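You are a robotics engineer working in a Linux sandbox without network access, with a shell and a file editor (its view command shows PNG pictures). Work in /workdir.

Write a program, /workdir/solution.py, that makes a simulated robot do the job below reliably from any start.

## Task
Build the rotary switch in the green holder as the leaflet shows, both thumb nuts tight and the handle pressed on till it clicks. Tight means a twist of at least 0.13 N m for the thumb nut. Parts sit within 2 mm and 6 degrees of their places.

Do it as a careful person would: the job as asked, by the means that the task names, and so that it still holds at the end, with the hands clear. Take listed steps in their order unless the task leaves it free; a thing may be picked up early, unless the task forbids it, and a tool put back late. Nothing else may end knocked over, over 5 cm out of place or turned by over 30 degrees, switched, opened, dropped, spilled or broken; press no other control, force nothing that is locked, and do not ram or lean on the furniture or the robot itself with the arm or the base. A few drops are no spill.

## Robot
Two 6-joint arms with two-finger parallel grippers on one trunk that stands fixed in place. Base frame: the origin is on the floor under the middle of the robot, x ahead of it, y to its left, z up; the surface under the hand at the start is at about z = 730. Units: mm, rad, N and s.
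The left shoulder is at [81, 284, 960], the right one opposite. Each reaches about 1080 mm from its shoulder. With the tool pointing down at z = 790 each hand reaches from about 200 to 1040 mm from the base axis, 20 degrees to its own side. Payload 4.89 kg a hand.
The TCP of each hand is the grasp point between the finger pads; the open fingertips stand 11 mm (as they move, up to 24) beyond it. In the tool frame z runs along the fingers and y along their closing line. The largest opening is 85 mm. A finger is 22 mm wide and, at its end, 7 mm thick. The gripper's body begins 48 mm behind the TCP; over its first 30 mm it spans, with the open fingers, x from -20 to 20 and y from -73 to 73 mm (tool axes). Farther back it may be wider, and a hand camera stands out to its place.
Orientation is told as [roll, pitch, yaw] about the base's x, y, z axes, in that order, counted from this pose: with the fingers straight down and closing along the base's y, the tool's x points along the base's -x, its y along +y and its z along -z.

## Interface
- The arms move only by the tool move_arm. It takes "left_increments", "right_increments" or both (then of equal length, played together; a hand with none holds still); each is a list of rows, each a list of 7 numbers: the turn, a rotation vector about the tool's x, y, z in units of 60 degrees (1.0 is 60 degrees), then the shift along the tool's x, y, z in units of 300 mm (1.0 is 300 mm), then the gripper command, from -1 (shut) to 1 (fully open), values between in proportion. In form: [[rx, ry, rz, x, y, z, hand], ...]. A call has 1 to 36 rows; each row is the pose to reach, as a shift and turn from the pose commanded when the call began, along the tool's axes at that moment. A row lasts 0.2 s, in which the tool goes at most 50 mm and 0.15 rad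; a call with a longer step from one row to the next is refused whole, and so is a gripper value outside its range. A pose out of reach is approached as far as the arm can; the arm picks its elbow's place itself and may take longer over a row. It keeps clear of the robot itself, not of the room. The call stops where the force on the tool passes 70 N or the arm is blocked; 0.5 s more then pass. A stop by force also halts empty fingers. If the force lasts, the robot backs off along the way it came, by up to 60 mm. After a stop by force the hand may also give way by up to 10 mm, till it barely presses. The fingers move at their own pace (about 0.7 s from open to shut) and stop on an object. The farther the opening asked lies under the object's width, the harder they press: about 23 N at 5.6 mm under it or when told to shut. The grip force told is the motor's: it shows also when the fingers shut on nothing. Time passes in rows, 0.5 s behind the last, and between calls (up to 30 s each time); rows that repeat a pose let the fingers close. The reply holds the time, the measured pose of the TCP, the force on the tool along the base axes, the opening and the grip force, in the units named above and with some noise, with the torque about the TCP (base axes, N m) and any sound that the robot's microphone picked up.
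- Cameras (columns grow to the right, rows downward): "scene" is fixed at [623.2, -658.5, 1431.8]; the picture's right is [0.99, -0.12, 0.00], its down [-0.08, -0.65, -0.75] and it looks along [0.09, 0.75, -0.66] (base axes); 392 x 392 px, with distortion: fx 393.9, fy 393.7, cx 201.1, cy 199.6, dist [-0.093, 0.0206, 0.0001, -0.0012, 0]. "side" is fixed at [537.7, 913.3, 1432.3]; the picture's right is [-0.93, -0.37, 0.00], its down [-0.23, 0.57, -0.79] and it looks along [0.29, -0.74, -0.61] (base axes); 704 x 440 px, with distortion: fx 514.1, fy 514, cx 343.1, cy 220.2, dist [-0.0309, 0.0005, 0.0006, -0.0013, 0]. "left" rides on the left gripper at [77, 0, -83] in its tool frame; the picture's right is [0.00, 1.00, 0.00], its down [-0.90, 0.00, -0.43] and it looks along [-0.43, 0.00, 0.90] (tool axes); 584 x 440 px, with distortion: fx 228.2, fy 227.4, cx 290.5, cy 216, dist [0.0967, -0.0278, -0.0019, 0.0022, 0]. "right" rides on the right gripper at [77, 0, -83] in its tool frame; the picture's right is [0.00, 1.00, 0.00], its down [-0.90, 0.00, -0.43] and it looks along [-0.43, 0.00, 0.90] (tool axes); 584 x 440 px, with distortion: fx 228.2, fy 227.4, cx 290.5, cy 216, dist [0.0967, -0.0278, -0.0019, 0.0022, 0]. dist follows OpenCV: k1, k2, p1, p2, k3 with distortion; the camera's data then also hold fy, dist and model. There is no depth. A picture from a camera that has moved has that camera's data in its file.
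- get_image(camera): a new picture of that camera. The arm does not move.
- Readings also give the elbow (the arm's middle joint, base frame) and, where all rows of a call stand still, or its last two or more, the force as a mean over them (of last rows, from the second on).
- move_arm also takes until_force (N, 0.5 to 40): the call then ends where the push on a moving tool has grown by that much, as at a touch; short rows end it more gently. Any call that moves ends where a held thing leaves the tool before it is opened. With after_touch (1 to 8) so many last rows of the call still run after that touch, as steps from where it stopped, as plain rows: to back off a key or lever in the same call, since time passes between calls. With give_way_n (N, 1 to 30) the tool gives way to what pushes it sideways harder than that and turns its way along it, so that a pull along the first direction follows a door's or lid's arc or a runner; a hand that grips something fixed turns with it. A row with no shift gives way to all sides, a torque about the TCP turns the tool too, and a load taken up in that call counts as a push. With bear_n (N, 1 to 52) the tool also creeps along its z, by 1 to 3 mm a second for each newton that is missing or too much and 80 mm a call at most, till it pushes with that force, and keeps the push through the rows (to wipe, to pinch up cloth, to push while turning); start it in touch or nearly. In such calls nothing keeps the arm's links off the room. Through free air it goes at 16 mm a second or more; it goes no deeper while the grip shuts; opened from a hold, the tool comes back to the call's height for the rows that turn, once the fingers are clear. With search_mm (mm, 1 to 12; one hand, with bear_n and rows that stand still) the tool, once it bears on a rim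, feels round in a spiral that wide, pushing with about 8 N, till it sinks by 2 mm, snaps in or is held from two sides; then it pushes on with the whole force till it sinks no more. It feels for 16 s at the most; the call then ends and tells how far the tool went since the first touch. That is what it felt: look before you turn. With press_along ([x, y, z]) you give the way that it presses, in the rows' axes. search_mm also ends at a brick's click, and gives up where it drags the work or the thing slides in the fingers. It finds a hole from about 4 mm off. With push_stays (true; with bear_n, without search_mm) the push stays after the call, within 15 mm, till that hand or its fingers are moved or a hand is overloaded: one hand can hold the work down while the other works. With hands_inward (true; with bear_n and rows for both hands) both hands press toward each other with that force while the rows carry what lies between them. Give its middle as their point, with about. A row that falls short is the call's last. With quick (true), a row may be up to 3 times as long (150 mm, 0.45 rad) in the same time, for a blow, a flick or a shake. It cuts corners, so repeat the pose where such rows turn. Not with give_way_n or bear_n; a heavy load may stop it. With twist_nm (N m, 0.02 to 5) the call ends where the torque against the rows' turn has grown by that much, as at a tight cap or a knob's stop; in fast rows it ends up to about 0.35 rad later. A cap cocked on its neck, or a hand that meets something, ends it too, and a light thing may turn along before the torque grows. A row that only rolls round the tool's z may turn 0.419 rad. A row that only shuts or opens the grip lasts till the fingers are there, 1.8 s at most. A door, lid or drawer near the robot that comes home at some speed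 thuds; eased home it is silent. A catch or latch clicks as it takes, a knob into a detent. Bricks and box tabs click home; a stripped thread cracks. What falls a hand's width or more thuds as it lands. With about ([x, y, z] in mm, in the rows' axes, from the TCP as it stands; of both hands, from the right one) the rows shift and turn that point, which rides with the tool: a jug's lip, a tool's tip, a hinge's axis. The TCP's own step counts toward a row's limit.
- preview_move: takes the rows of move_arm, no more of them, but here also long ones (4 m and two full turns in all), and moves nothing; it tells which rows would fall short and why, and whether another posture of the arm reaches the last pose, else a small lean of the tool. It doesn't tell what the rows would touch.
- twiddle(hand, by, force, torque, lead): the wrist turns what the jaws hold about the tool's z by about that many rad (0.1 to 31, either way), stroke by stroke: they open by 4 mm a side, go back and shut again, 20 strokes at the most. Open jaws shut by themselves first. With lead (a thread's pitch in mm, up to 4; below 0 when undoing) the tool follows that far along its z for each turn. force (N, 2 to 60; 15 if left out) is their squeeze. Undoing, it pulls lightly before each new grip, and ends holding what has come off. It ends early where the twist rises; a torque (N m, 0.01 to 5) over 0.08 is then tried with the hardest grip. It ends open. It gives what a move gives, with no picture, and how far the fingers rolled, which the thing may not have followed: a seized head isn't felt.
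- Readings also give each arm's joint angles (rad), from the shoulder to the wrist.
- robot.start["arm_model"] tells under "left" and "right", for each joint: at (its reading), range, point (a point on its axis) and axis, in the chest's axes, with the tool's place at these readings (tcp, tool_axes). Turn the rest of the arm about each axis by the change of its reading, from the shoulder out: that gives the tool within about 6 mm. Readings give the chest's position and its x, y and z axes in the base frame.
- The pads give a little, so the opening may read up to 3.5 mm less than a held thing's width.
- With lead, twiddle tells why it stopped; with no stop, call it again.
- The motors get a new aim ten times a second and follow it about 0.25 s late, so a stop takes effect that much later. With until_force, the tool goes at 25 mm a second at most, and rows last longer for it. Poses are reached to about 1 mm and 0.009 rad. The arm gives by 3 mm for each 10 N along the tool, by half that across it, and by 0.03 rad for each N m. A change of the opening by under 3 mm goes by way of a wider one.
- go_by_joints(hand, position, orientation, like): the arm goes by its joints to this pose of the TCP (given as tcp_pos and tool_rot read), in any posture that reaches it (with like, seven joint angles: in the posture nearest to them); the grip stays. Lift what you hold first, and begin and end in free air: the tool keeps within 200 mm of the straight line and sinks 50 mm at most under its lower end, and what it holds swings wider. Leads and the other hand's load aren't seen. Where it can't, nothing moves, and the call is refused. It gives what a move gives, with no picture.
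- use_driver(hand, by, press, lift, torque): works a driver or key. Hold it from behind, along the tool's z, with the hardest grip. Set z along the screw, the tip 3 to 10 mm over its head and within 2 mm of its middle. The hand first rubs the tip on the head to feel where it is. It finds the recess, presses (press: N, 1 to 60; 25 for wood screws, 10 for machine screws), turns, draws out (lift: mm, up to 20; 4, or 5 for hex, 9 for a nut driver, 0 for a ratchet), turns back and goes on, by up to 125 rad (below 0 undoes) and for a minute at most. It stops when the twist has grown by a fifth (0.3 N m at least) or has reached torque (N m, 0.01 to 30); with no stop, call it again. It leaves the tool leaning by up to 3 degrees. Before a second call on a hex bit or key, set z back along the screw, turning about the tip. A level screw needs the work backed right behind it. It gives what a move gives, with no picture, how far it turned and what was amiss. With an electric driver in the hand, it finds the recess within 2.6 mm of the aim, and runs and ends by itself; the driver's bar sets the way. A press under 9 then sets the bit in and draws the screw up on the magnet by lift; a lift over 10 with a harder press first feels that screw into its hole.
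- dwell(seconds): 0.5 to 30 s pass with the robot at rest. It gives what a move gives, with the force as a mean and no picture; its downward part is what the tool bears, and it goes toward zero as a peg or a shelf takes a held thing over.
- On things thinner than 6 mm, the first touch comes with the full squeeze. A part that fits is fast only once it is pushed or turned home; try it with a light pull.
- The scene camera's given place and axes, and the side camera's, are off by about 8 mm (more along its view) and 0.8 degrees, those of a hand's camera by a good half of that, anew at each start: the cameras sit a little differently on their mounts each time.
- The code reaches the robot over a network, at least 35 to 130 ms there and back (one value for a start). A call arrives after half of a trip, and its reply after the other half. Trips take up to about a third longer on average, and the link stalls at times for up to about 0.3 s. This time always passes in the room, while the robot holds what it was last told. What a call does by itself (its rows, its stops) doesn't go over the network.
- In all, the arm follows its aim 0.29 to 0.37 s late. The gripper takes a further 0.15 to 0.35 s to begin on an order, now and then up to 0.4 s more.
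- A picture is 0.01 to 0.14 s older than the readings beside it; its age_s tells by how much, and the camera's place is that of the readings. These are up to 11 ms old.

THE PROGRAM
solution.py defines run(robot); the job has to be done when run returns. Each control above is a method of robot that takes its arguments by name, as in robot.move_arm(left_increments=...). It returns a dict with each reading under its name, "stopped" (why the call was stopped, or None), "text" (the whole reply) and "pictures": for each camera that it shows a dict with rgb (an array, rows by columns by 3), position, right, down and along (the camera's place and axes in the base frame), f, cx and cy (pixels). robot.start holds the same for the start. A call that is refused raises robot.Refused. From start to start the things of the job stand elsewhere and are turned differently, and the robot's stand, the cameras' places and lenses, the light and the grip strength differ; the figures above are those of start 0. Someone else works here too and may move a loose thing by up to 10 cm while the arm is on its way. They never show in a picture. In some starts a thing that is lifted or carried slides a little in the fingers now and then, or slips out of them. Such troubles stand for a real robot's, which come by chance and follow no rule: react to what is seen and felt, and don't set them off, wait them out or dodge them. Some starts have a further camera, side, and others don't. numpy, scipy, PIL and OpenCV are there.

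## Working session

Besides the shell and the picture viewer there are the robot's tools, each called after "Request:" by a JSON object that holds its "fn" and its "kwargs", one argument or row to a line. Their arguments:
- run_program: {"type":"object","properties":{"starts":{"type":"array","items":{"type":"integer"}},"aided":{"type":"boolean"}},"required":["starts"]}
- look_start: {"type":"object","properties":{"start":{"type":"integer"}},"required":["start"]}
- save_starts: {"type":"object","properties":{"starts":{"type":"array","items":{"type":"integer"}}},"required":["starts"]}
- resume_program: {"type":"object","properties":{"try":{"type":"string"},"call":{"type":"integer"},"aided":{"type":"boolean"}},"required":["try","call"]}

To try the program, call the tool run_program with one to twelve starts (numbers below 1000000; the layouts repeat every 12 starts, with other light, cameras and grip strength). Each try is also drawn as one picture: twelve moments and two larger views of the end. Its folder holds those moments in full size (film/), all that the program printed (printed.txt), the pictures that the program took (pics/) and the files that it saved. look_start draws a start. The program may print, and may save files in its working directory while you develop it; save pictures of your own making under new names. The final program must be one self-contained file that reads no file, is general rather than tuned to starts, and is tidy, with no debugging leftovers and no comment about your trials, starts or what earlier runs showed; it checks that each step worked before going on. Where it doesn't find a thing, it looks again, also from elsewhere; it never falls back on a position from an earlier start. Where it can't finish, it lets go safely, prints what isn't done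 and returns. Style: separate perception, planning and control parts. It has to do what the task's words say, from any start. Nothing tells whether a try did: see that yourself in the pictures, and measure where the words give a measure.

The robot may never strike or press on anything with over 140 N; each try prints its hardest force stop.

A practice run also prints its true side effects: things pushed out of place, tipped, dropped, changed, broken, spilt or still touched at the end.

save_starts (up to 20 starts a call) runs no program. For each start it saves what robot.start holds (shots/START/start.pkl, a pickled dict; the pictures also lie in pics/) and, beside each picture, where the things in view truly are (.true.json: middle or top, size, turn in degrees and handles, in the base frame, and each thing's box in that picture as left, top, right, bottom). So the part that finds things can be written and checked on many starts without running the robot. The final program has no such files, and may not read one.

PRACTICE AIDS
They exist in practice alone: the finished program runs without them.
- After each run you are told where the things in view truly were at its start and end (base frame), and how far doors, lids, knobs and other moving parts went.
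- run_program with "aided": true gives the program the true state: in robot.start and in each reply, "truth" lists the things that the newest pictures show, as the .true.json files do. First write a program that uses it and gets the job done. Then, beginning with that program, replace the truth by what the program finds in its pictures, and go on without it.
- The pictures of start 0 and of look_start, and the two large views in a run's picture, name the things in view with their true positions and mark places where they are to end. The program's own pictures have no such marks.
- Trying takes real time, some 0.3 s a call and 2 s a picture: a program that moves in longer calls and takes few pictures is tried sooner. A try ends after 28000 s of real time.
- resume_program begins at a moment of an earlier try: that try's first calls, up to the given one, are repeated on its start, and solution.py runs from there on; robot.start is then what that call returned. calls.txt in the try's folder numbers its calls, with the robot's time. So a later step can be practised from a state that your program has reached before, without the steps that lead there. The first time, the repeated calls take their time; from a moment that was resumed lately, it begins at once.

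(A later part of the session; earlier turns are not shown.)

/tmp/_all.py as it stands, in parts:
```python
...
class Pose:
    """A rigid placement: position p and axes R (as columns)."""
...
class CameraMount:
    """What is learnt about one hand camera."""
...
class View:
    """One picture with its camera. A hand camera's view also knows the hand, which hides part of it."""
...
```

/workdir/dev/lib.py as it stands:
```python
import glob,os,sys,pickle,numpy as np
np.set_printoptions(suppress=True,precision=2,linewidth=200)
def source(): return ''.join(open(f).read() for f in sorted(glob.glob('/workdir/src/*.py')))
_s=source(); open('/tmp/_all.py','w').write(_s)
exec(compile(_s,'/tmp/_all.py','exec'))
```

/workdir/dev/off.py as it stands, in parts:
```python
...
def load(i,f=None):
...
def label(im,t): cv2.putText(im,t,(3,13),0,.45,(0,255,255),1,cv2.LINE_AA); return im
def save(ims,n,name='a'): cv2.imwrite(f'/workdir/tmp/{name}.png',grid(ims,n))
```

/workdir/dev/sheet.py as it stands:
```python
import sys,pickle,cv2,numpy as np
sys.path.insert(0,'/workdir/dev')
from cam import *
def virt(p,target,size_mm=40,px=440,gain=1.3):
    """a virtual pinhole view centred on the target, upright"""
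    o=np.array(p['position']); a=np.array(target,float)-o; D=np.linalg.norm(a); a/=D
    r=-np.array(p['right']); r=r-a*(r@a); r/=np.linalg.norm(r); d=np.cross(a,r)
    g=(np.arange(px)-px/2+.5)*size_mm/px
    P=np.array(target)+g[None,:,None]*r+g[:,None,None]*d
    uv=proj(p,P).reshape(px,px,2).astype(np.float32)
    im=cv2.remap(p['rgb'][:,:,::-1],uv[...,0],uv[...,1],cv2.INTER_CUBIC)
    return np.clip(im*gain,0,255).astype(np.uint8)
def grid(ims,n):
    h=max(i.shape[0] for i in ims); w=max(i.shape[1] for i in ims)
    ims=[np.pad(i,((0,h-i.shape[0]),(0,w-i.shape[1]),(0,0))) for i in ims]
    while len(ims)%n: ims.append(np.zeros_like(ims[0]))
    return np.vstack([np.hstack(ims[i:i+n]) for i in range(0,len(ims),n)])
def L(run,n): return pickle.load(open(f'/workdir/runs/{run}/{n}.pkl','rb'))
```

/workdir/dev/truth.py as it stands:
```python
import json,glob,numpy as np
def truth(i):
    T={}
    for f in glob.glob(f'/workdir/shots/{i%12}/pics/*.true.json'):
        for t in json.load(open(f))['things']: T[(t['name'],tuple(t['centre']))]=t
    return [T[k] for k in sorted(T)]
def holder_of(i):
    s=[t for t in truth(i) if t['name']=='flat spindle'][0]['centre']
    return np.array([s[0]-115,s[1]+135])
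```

Request:
{"fn": "resume_program", "kwargs": {
  "try": "009_start2",
  "call": 136
}}

```text
start 2: the program ran to its end; ended at 608 s after 322 calls; force stops 0; side effects: none; picture: runs/010_start2/film.png
truly, at the start (base frame, mm): rear plate middle [706.0, 354.0, 771.0], turned 150.0 degrees; flat spindle middle [755.0, -80.0, 778.0], turned -90.0 degrees; contact deck middle [573.0, 352.0, 737.0], turned 46.0 degrees; red cam middle [670.0, 199.0, 735.0], turned 89.0 degrees; contact bridge middle [563.0, -116.0, 735.0], turned -67.0 degrees; contact bridge middle [349.0, -163.0, 735.0], turned -50.0 degrees; contact deck middle [755.0, 41.0, 737.0], turned 13.0 degrees; yellow cam middle [583.0, -354.0, 735.0], turned 126.0 degrees; contact bridge middle [866.0, -223.0, 735.0], turned 52.0 degrees; contact bridge middle [595.0, -100.0, 735.0], turned 151.0 degrees; contact deck middle [831.0, 441.0, 737.0], turned 80.0 degrees; blue cam middle [537.0, -190.0, 735.0], turned 43.0 degrees; contact bridge middle [384.0, -251.0, 735.0], turned 59.0 degrees; contact bridge middle [537.0, -35.0, 735.0], turned -147.0 degrees; front plate middle [743.0, 202.0, 738.0], turned 161.0 degrees; marking plate middle [540.0, 67.0, 734.0], turned -75.0 degrees
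truly, at the end (base frame, mm): rear plate middle [640.0, 55.0, 781.0], turned 90.0 degrees; flat spindle middle [649.0, 97.0, 763.0], turned 175.0 degrees; contact deck middle [730.0, 24.0, 737.0], turned -82.0 degrees; red cam middle [670.0, 199.0, 735.0], turned 89.0 degrees; contact bridge middle [621.0, 54.0, 763.0], turned 91.0 degrees; contact bridge middle [621.0, 54.0, 798.0], turned 89.0 degrees; contact deck middle [640.0, 55.0, 774.0], turned 90.0 degrees; yellow cam middle [640.0, 53.0, 782.0], turned 90.0 degrees; contact bridge middle [621.0, 54.0, 784.0], turned -90.0 degrees; contact bridge middle [659.0, 54.0, 783.0], turned 90.0 degrees; contact deck middle [640.0, 55.0, 790.0], turned -91.0 degrees; blue cam middle [638.0, 54.0, 798.0], turned 88.0 degrees; contact bridge middle [659.0, 54.0, 798.0], turned 89.0 degrees; contact bridge middle [659.0, 53.0, 763.0], turned -91.0 degrees; front plate middle [639.0, 55.0, 806.0], turned 90.0 degrees; marking plate middle [540.0, 67.0, 734.0], turned -75.0 degrees
8] F [ 0.  -0.5 -0.7] T [ 0.02  0.04 -0.02] gap 18.7 33.6 
  rel [-0.52 -0.94 -1.4 ]
  placed [-1.41 -1.95  0.53] [ 2.71  2.21 -1.06] 0.23
09_bridge right
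  seen [-0.46  0.58  0.  ] -0.3 0.55
  gap 16.1
  held expected [ 6.15  0.   29.97] seen [ 5.83  0.58 29.97] [-0.   -0.   -1.13] 0.38
  settled 0.1
  [379.7] down: p [665.5  54.9 811.5] F [ 0.2 -0.2  1.5] T [ 0.    0.   -0.01] gap 16.1 33.4 
  rel [ 0.37 -0.13 -2.  ]
  placed [ 0.67 -2.14 -1.72] [-3.61 -0.93 -0.  ] 0.21
10_bridge right
  seen [-0.15  0.63  0.  ] -0.6 0.51
  gap 16.0
  held expected [ 6.57  0.   30.68] seen [ 6.73  0.48 30.68] [-0.   -0.    0.52] 0.38
  settled 0.3
  [415.0] down: p [615.1  56.  811.3] F [-0.4 -0.6  3.5] T [ 0.03  0.01 -0.01] gap 16.0 34.3 
  rel [ 0.44  0.95 -2.9 ]
  placed [-0.58 -1.04  0.64] [-0.3  -3.7   1.49] 0.19
11_deck left
  seen [-0.09  0.26  0.  ] -0.1 0.75
  gap 56.0
  held expected [-0.24  0.   26.6 ] seen [-0.01 -0.   26.6 ] [ 0.   -0.   -0.22] 0.72
  settled 0.22
  [456.8] down: p [640.3  53.7 815.2] F [-0.3  0.  -0.5] T [-0.01  0.    0.  ] gap 56.0 33.9 
  rel [ 0.17 -1.31  0.6 ]
  placed [-0.1   0.31 -5.86] [-2.34 -5.09 -0.1 ] 0.68
12_blue_cam right
  seen [-0.12  0.13 -0.  ] 0.1 0.71
  gap 20.1
  held expected [ 0.39  0.   28.7 ] seen [ 0.19  0.3  28.7 ] [-0.   0.  -0.1] 0.46
  settled 0.28
  [494.8] down: p [638.   55.1 823.1] F [-0.3 -1.3  0.3] T [ 0.02  0.02 -0.01] gap 20.1 33.8 
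  rel [-2.07 -0.18 -4.1 ]
  placed [ 0.6  -0.43  0.71] [-0.3   2.   -0.65] 0.15
13_bridge right
  seen [-0.07 -0.2   0.  ] 0.1 0.4
  gap 15.9
  held expected [ 6.32  0.   29.6 ] seen [ 5.78  0.62 29.6 ] [ 0.   -0.   -1.84] 0.32
  settled 0.09
  [527.6] down: p [665.5  55.5 827. ] F [ 1.4 -2.   3.9] T [0.01 0.   0.01] gap 15.9 33.6 
  rel [ 0.04  0.53 -1.1 ]
  placed [-1.09  1.78  1.62] [ 5.37 -0.16 -1.47] 0.32
14_bridge right
  seen [ 0.23  0.51 -0.  ] 1.5 0.42
  gap 15.9
  held expected [ 6.87  0.   30.25] seen [ 7.04  0.64 30.25] [ 0.   -0.    0.48] 0.36
  settled 0.37
  [567.6] down: p [614.6  54.5 827. ] F [-0.8  0.1  0.9] T [ 0.02 -0.02  0.04] gap 15.9 33.7 
  rel [ 0.12 -0.45 -1.8 ]
  placed [-0.11 -2.17  2.44] [ 7.66 -0.36  1.93] 0.36
15_front_plate left
  seen [ 0.29 -0.18 -0.  ] -0.1 0.64
  gap 55.9
  held expected [ 0.6  0.  22.6] seen [ 0.21 -0.01 22.6 ] [-0.   -0.   -0.22] 0.55
  settled 0.12
  [603.6] down: p [639.1  56.4 823. ] F [ 0.3 -2.2  1.8] T [ 0.02 -0.02  0.02] gap 55.9 33.4 
  rel [-1.18  2.09 -2.6 ]
  placed [-0.15  0.98 -6.56] [ 0.12 -5.41 -0.03] 0.56
```

```bash
cd /workdir/runs; d=$(ls -d * | tail -1); echo $d; cat $d/printed.txt
```

```text
010_start2
05_bridge right
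  seen [0.17 0.19 0.  ] 0.7 0.54
  gap 16.1
  held expected [ 6.56  0.   29.72] seen [ 6.23  0.53 29.72] [0.   0.   5.04] 0.36
  settled 0.78
  [205.6] down: p [665.9  55.4 795.5] F [ 0.1 -0.3  0. ] T [-0.04 -0.03  0.  ] gap 16.1 33.5 
  rel [ 0.12  0.42 -2.7 ]
  placed [-1.29  2.43 -1.3 ] [10.96  0.13  0.05] 0.31
06_bridge right
  seen [-0.07  0.55  0.  ] -0.5 0.56
  gap 15.9
  held expected [ 6.25  0.   29.81] seen [ 6.49  0.43 29.81] [0.   0.   0.14] 0.49
  settled 0.21
  [245.2] down: p [614.8  54.8 795.3] F [-0.4  0.   1.2] T [-0.04  0.01  0.03] gap 15.9 34.3 
  rel [-0.02 -0.28 -3.  ]
  placed [-0.73  1.5  -7.09] [0.49 0.89 1.78] 0.27
07_deck right
  seen [ 0.49 -0.04  0.  ] -0.1 0.3
  gap 56.0
  held expected [-0.09  0.   25.3 ] seen [-0.02  0.27 25.3 ] [ 0.   -0.    0.04] 0.69
  settled 1.71
  [288.9] down: p [640.3  56.6 860.2] F [ 0.1 -0.8  2.3] T [0.07 0.02 0.01] gap 56.0 34.0 stopped in row 1 (right hand): force
  rel [ 0.12  1.58 61.9 ]
  [299.7] search: p [643.3  59.  854.3] F [ 0.4 -0.3  0. ] T [-0.04  0.    0.  ] gap 56.0 33.6 the right tool went since the first touch: [2.9, 2.2, -6.0] stopped in row 3 (right hand): it sank and bears again, or is held from two sides; the commanded pose is now the measured one
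  rel [ 3.12  3.98 56.  ]
  placed [-2.94 -0.77  1.7 ] [-1.03 -1.61 -0.73] 0.03
08_yellow_cam right
  seen [-0.01  0.39 -0.  ] 0.2 0.73
  gap 18.7
  held expected [ 0.08  0.   29.7 ] seen [-0.09  0.32 29.7 ] [0.   0.   0.48] 0.63
  settled 0.29
  [339.4] down: p [639.6  54.1 811.8] F [ 0.  -0.5 -0.7] T [ 0.02  0.04 -0.02] gap 18.7 33.6 
  rel [-0.52 -0.94 -1.4 ]
  placed [-1.41 -1.95  0.53] [ 2.71  2.21 -1.06] 0.23
09_bridge right
  seen [-0.46  0.58  0.  ] -0.3 0.55
  gap 16.1
  held expected [ 6.15  0.   29.97] seen [ 5.83  0.58 29.97] [-0.   -0.   -1.13] 0.38
  settled 0.1
  [379.7] down: p [665.5  54.9 811.5] F [ 0.2 -0.2  1.5] T [ 0.    0.   -0.01] gap 16.1 33.4 
  rel [ 0.37 -0.13 -2.  ]
  placed [ 0.67 -2.14 -1.72] [-3.61 -0.93 -0.  ] 0.21
10_bridge right
  seen [-0.15  0.63  0.  ] -0.6 0.51
  gap 16.0
  held expected [ 6.57  0.   30.68] seen [ 6.73  0.48 30.68] [-0.   -0.    0.52] 0.38
  settled 0.3
  [415.0] down: p [615.1  56.  811.3] F [-0.4 -0.6  3.5] T [ 0.03  0.01 -0.01] gap 16.0 34.3 
  rel [ 0.44  0.95 -2.9 ]
  placed [-0.58 -1.04  0.64] [-0.3  -3.7   1.49] 0.19
11_deck left
  seen [-0.09  0.26  0.  ] -0.1 0.75
  gap 56.0
  held expected [-0.24  0.   26.6 ] seen [-0.01 -0.   26.6 ] [ 0.   -0.   -0.22] 0.72
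  settled 0.22
  [456.8] down: p [640.3  53.7 815.2] F [-0.3  0.  -0.5] T [-0.01  0.    0.  ] gap 56.0 33.9 
  rel [ 0.17 -1.31  0.6 ]
  placed [-0.1   0.31 -5.86] [-2.34 -5.09 -0.1 ] 0.68
12_blue_cam right
  seen [-0.12  0.13 -0.  ] 0.1 0.71
  gap 20.1
  held expected [ 0.39  0.   28.7 ] seen [ 0.19  0.3  28.7 ] [-0.   0.  -0.1] 0.46
  settled 0.28
  [494.8] down: p [638.   55.1 823.1] F [-0.3 -1.3  0.3] T [ 0.02  0.02 -0.01] gap 20.1 33.8 
  rel [-2.07 -0.18 -4.1 ]
  placed [ 0.6  -0.43  0.71] [-0.3   2.   -0.65] 0.15
13_bridge right
  seen [-0.07 -0.2   0.  ] 0.1 0.4
  gap 15.9
  held expected [ 6.32  0.   29.6 ] seen [ 5.78  0.62 29.6 ] [ 0.   -0.   -1.84] 0.32
  settled 0.09
  [527.6] down: p [665.5  55.5 827. ] F [ 1.4 -2.   3.9] T [0.01 0.   0.01] gap 15.9 33.6 
  rel [ 0.04  0.53 -1.1 ]
  placed [-1.09  1.78  1.62] [ 5.37 -0.16 -1.47] 0.32
14_bridge right
  seen [ 0.23  0.51 -0.  ] 1.5 0.42
  gap 15.9
  held expected [ 6.87  0.   30.25] seen [ 7.04  0.64 30.25] [ 0.   -0.    0.48] 0.36
  settled 0.37
  [567.6] down: p [614.6  54.5 827. ] F [-0.8  0.1  0.9] T [ 0.02 -0.02  0.04] gap 15.9 33.7 
  rel [ 0.12 -0.45 -1.8 ]
  placed [-0.11 -2.17  2.44] [ 7.66 -0.36  1.93] 0.36
15_front_plate left
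  seen [ 0.29 -0.18 -0.  ] -0.1 0.64
  gap 55.9
  held expected [ 0.6  0.  22.6] seen [ 0.21 -0.01 22.6 ] [-0.   -0.   -0.22] 0.55
  settled 0.12
  [603.6] down: p [639.1  56.4 823. ] F [ 0.3 -2.2  1.8] T [ 0.02 -0.02  0.02] gap 55.9 33.4 
  rel [-1.18  2.09 -2.6 ]
  placed [-0.15  0.98 -6.56] [ 0.12 -5.41 -0.03] 0.56
```

View /workdir/runs/010_start2/film.png

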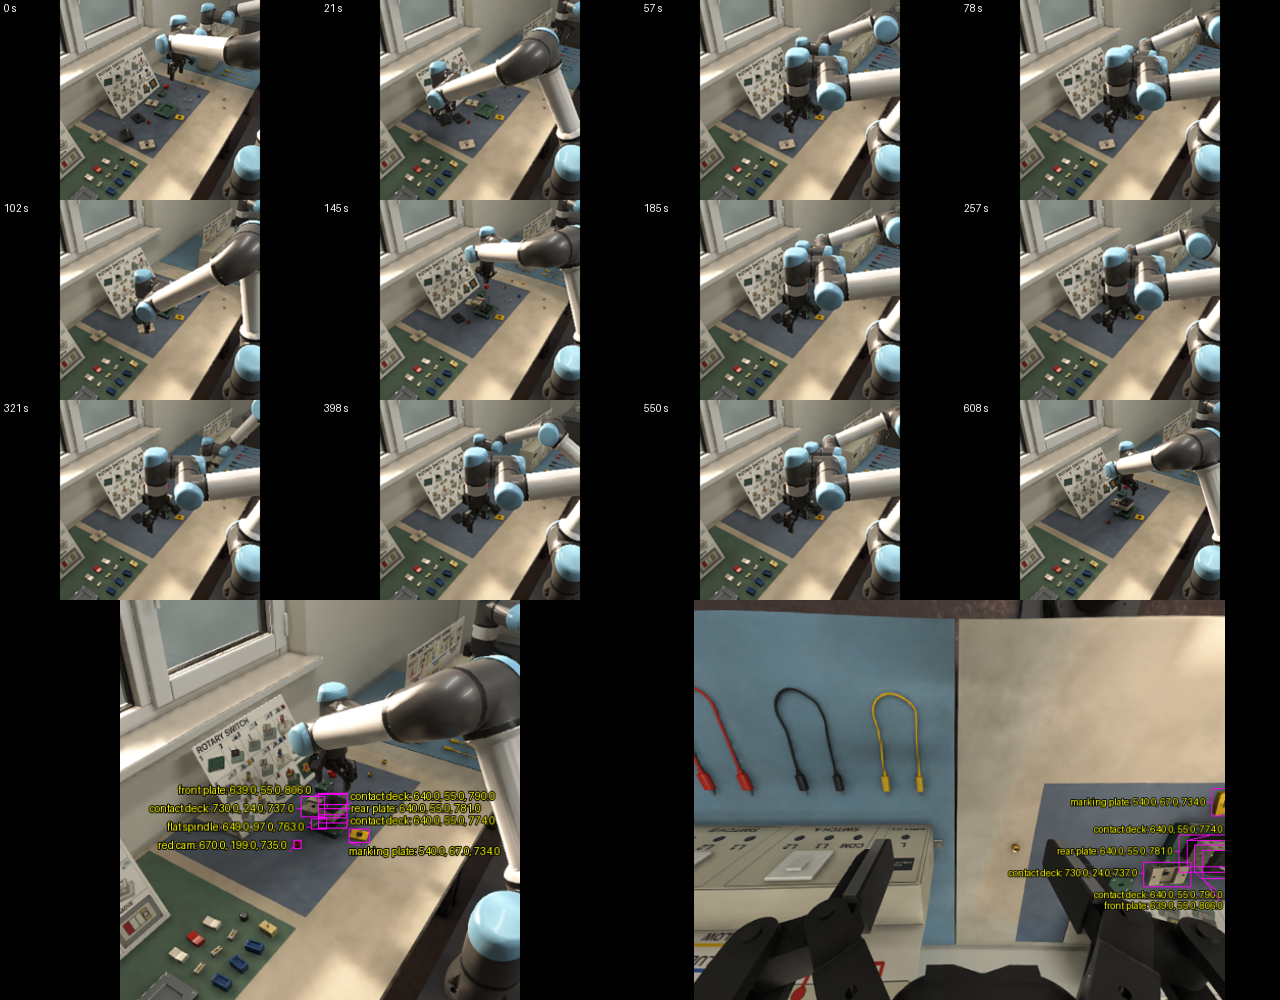

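```bash
cd /workdir/runs; ls 010_start2 | head -50 | tr '\n' ' '; ls 010_start2/pics | head; sed -n '1,12p;128,142p' 010_start2/calls.txt; sed -n '1,12p' 009_start2/calls.txt
```

```text
05_bridge_held.pkl 05_bridge_lift.pkl 05_bridge_post.pkl 05_bridge_pre.pkl 06_bridge_held.pkl 06_bridge_lift.pkl 06_bridge_post.pkl 06_bridge_pre.pkl 07_deck_held.pkl 07_deck_lift.pkl 07_deck_post.pkl 07_deck_pre.pkl 08_yellow_cam_held.pkl 08_yellow_cam_lift.pkl 08_yellow_cam_post.pkl 08_yellow_cam_pre.pkl 09_bridge_held.pkl 09_bridge_lift.pkl 09_bridge_post.pkl 09_bridge_pre.pkl 10_bridge_held.pkl 10_bridge_lift.pkl 10_bridge_post.pkl 10_bridge_pre.pkl 11_deck_held.pkl 11_deck_lift.pkl 11_deck_post.pkl 11_deck_pre.pkl 12_blue_cam_held.pkl 12_blue_cam_lift.pkl 12_blue_cam_post.pkl 12_blue_cam_pre.pkl 13_bridge_held.pkl 13_bridge_lift.pkl 13_bridge_post.pkl 13_bridge_pre.pkl 14_bridge_held.pkl 14_bridge_lift.pkl 14_bridge_post.pkl 14_bridge_pre.pkl 15_front_plate_held.pkl 15_front_plate_lift.pkl 15_front_plate_post.pkl 15_front_plate_pre.pkl calls.txt film film.png pics printed.txt solution.py 163_left.json
163_left.png
167_right.json
167_right.png
172_right.json
172_right.png
180_right.json
180_right.png
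201_right.json
201_right.png
1 2.4 s move_arm
2 5.5 s move_arm
3 5.7 s get_image
4 10.6 s move_arm
5 11.4 s move_arm
6 12.3 s move_arm
7 13.2 s move_arm
8 14.1 s move_arm
9 15.0 s move_arm
10 15.9 s move_arm
11 18.0 s move_arm
12 19.5 s move_arm
128 154.6 s move_arm
129 155.5 s move_arm
130 156.4 s move_arm
131 157.3 s move_arm
132 161.4 s move_arm
133 162.7 s move_arm
134 164.2 s move_arm
135 165.9 s move_arm
136 166.0 s get_image
137 169.6 s move_arm
138 173.7 s move_arm
139 173.8 s get_image
140 176.1 s move_arm
141 177.0 s move_arm
142 178.5 s move_arm
1 2.4 s move_arm
2 5.5 s move_arm
3 5.7 s get_image
4 10.6 s move_arm
5 11.5 s move_arm
6 12.4 s move_arm
7 13.3 s move_arm
8 14.2 s move_arm
9 15.1 s move_arm
10 16.0 s move_arm
11 18.1 s move_arm
12 19.6 s move_arm
```

```bash
cd /workdir/dev; cat > show.py <<'E'
from off import *
def pv(run,name):
    f=glob.glob(f'/workdir/runs/{run}*/{name}*.pkl')[0]; p=pickle.load(open(f,'rb')); m=CameraMount(); a=p['mount']
    m.told=Pose(a[0],a[1]); m.offset=a[2]; m.correction=Pose(a[3],a[4]); v=View(p,m,p['gap']); v.raw=p; v.name=os.path.basename(f)[:-4]; return v
def crop(v,z=2,box=(170,140,410,380),gain=1.3):
    im=v.rgb[box[1]:box[3],box[0]:box[2],::-1][::-1,::-1]
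    return label(np.ascontiguousarray(np.clip(cv2.resize(im,None,fx=z,fy=z,interpolation=cv2.INTER_CUBIC)*gain,0,255).astype(np.uint8)),v.name)
if __name__=='__main__':
    save([crop(pv(*a.split('/')),1.85) for a in sys.argv[1:]],4)
E
python show.py 009/01*held 009/02*held 009/03*held 009/04*held 009/04*post 010/05*held 010/05*post 010/06*post 010/07*held 010/07*post 010/08*post 010/15*post; diff <(cut -d' ' -f2 ../runs/009_start2/calls.txt) <(cut -d' ' -f2 ../runs/010_start2/calls.txt) | head -0; paste ../runs/009_start2/calls.txt ../runs/010_start2/calls.txt | awk '{d=$6-$2; if (d-p>0.25||p-d>0.25) print; p=d}' | head
```

```text
32 40.8 s move_arm	32 40.3 s move_arm
65 81.1 s move_arm	65 79.9 s move_arm
66 82.4 s move_arm	66 81.6 s move_arm
97 125.7 s move_arm	97 121.6 s move_arm
	137 169.6 s move_arm
	138 173.7 s move_arm
	140 176.1 s move_arm
	141 177.0 s move_arm
	142 178.5 s move_arm
	143 180.0 s move_arm
```

View /workdir/tmp/a.png

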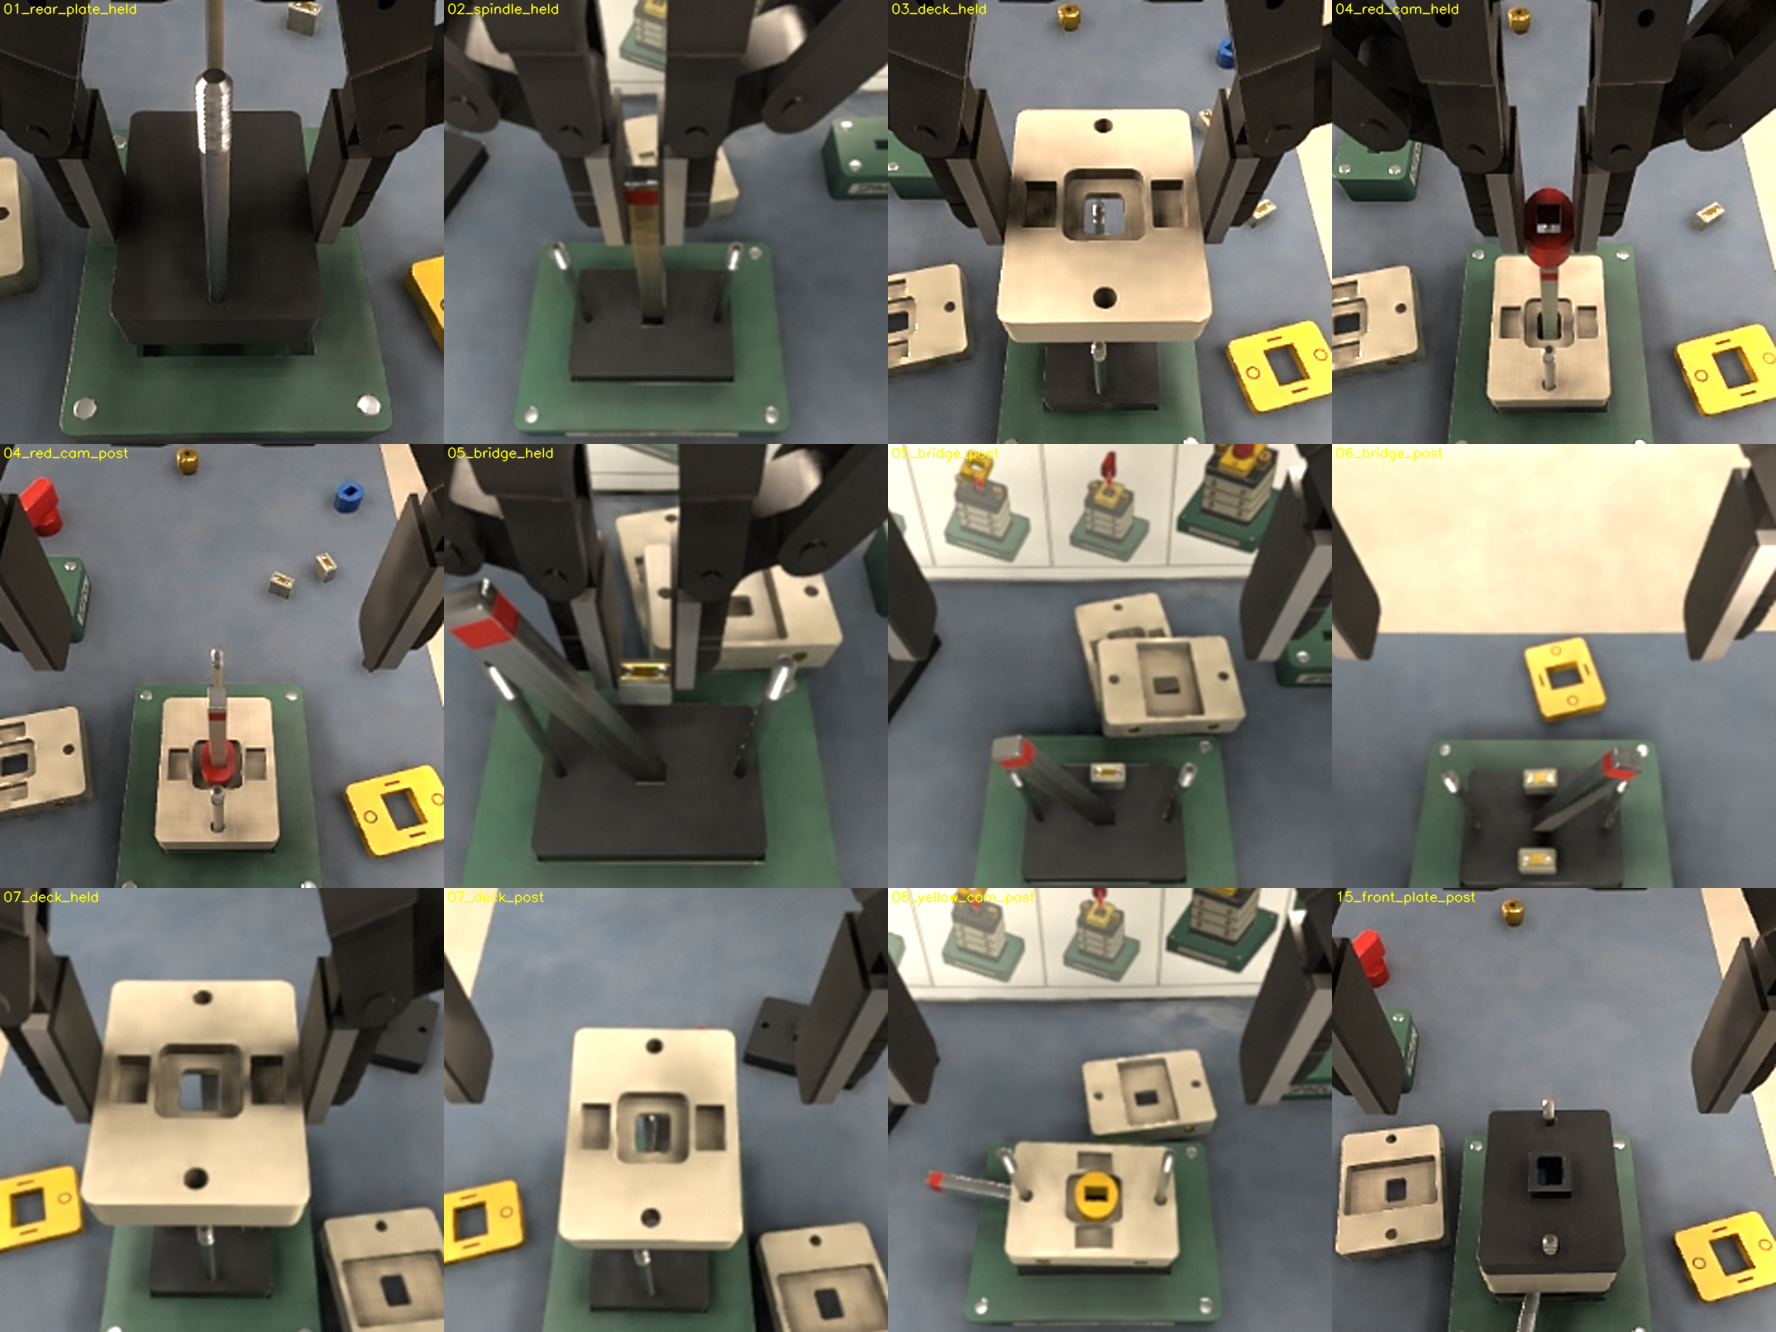

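```bash
cd /workdir/dev; cat > t_tmp.py <<'E'
import pickle,numpy as np,glob
np.set_printoptions(suppress=True,precision=2,linewidth=200)
log,_=pickle.load(open('/workdir/runs/007_start2/log.pkl','rb'))
T=np.array([650,-50,900.])
for tag in 'xyz':
    print(tag)
    L=[l for l in log if l[0]==tag]
    print(' cmd',np.array([(l[1]-T)['xyz'.index(tag)] for l in L]))
    for k in range(3): print('  ','xyz'[k],np.array([(l[3]-T)[k] for l in L]).round(1))
for tag in ('back','up','down','give','until'):
    print(tag,' '.join(str((l[3]-l[1]).round(1)) for l in log if l[0]==tag))
E
python t_tmp.py
```

```text
x
 cmd [0.25 0.5  0.75 1.   1.25 1.5  1.75 2.   2.25 2.5  2.75 3.   3.25 3.5  3.75 4.   4.25 4.5  4.75 5.   4.75 4.5  4.25 4.   3.75 3.5  3.25 3.   2.75 2.5  2.25 2.   1.75 1.5  1.25 1.   0.75 0.5  0.25
 0.  ]
   x [-0.6  0.5  0.4  0.4  1.2  1.2  1.2  1.2  1.   2.   2.   1.9  1.9  1.9  2.9  2.9  2.9  2.7  2.7  2.7  3.6  3.7  3.7  3.7  3.7  3.7  3.7  2.3  1.7  1.7  1.7  1.3  1.4  1.4  0.5  0.5  0.5 -0.3  0.6
  0.6]
   y [-1.2 -0.7 -0.7 -0.7  0.  -0.1 -0.1 -0.1 -1.5 -0.8 -0.8 -1.  -1.  -0.9 -0.2 -0.2 -0.2 -0.4 -0.4 -0.4  0.1  0.1  0.1  0.1  0.1  0.1  0.1  0.5 -0.2 -0.1 -0.1  0.6  0.5  0.5  0.   0.   0.  -0.6 -0.2
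 -0.2]
   z [-0.3 -0.1 -0.2 -0.2  0.9  0.9  0.9  0.9  0.9  1.2  1.2  0.   0.1  0.  -1.1 -1.  -1.   0.1  0.1  0.1 -0.2 -0.1 -0.1 -0.1 -0.1 -0.1 -0.1  0.2  0.   0.   0.  -0.9 -0.7 -0.8 -0.6 -0.6 -0.6 -0.8 -0.7
 -0.6]
y
 cmd [0.25 0.5  0.75 1.   1.25 1.5  1.75 2.   2.25 2.5  2.75 3.   3.25 3.5  3.75 4.   4.25 4.5  4.75 5.   4.75 4.5  4.25 4.   3.75 3.5  3.25 3.   2.75 2.5  2.25 2.   1.75 1.5  1.25 1.   0.75 0.5  0.25
 0.  ]
   x [ 0.5  0.6  0.6 -0.1 -0.4 -0.4 -0.4 -0.4 -0.4  0.5 -0.2 -0.6 -0.5 -0.5 -0.5 -0.5 -1.4 -1.4 -0.8 -0.8 -0.8 -0.8 -1.5 -0.1 -0.2 -1.1 -1.1 -1.1 -1.1 -0.3 -0.4 -0.4 -0.4  0.1 -0.8 -0.6 -0.5 -0.5  0.2
  0.2]
   y [-0.2 -0.2 -0.2  0.7  1.4  1.4  1.4  1.4  1.4  2.4  3.1  3.9  3.8  3.8  3.8  3.8  3.6  3.6  4.2  4.1  4.1  4.1  3.3  3.   3.2  2.6  2.7  2.6  2.7  1.9  1.9  1.9  1.9  0.9  0.4  0.6  0.5  0.5 -0.1
 -0.1]
   z [-0.7 -0.7 -0.7 -0.5  0.3  0.2  0.2  0.2  0.2 -0.7  0.5  0.4 -0.4 -0.3 -0.4 -0.3 -0.3 -0.3 -0.4 -0.4 -0.4 -0.4 -0.4 -0.4 -0.3 -0.2 -0.2 -0.2 -0.2 -0.3 -0.4 -0.4 -0.3 -0.1  0.7  0.6 -0.7 -0.6 -0.4
 -0.4]
z
 cmd [0.25 0.5  0.75 1.   1.25 1.5  1.75 2.   2.25 2.5  2.75 3.   3.25 3.5  3.75 4.   4.25 4.5  4.75 5.   4.75 4.5  4.25 4.   3.75 3.5  3.25 3.   2.75 2.5  2.25 2.   1.75 1.5  1.25 1.   0.75 0.5  0.25
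 0.  ]
   x [ 0.2  0.2  0.2  0.9  0.   0.   0.   0.  -0.1 -0.1 -0.1 -0.9 -0.8 -0.8 -0.8  0.1  0.1  0.1  0.1  0.1  0.1 -0.8 -0.8 -1.3 -0.5 -0.5 -0.5 -0.5 -0.5 -0.5 -0.5  0.1  0.1  0.1  0.1 -0.3  0.3  0.3  0.3
  1. ]
   y [-0.1 -0.1 -0.1  0.3 -0.3 -0.3 -0.4 -0.5 -0.5 -0.5 -0.5 -1.  -1.  -1.  -0.6 -0.4 -0.5 -0.5 -0.5 -0.5 -0.5 -0.8 -0.8  0.1  0.7  0.6  0.6  0.6  0.6  0.6  0.6 -0.6 -0.4 -0.4 -0.4  0.3 -0.5 -0.4 -0.4
 -1.5]
   z [-0.4 -0.4 -0.4 -0.2 -0.3 -0.2  0.8  1.6  1.6  1.6  1.6  2.5  2.5  2.5  3.7  3.8  3.8  3.8  3.8  3.8  3.8  3.9  2.7  2.9  2.1  2.2  2.2  2.2  2.2  2.2  2.2  2.2  1.4  1.4  1.4  1.1  0.2  0.2  0.2
  0.2]
back [-0.7 -0.5 -1.5] [-0.7 -0.3 -1.4] [ 0.  -0.1 -2.5] [-1.5  0.  -2.2] [ 0.8  1.3 -1.2] [ 0.5  0.2 -1.5] [-0.2 -0.5 -0.6] [ 0.3 -0.5  0.7] [-1.1 -1.2  0.5] [-1.  -2.2  1. ] [-1.1 -1.   1.2] [-1.9 -0.5  0.3]
up [-0.8  0.2  0.4] [-0.5  1.7 -0.2] [-1.5  0.4 -1.1] [0.7 0.2 0.5] [-1.2  0.2 -0.9] [-0.6 -0.8 -0.1] [-0.3  0.1 -0.3] [-0.9 -0.5 -0.1]
down [ 0.1 -0.7 -0.4] [-0.2  0.  -0.4] [0.4 0.5 0. ] [-0.5  0.8 -1.1] [-0.7 -0.7  0.1] [ 0.2 -0.7 -0.4] [-1.1 -0.3 -0.3] [-1.   0.3 -0.1]
give [-1.   0.3 -0.1] [-1.2  0.3  0. ] [-1.5  0.3 -0.1] [-0.9  0.9 -0.3] [-1.1  0.9 -0.2] [-1.4  0.9 -0.2] [-1.1 -0.1 -0.2] [-1.4  0.  -0.2]
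until [-1.1  0.6 -1.3] [-1.1  0.4 -1.3] [-0.9 -0.3 -0.3] [-1.4  0.4 -0.2] [-1.4  0.1 -0.2] [-1.4 -0.1 -0.2] [-1.   0.8 -0.2] [-0.9  0.5 -0.2]
```

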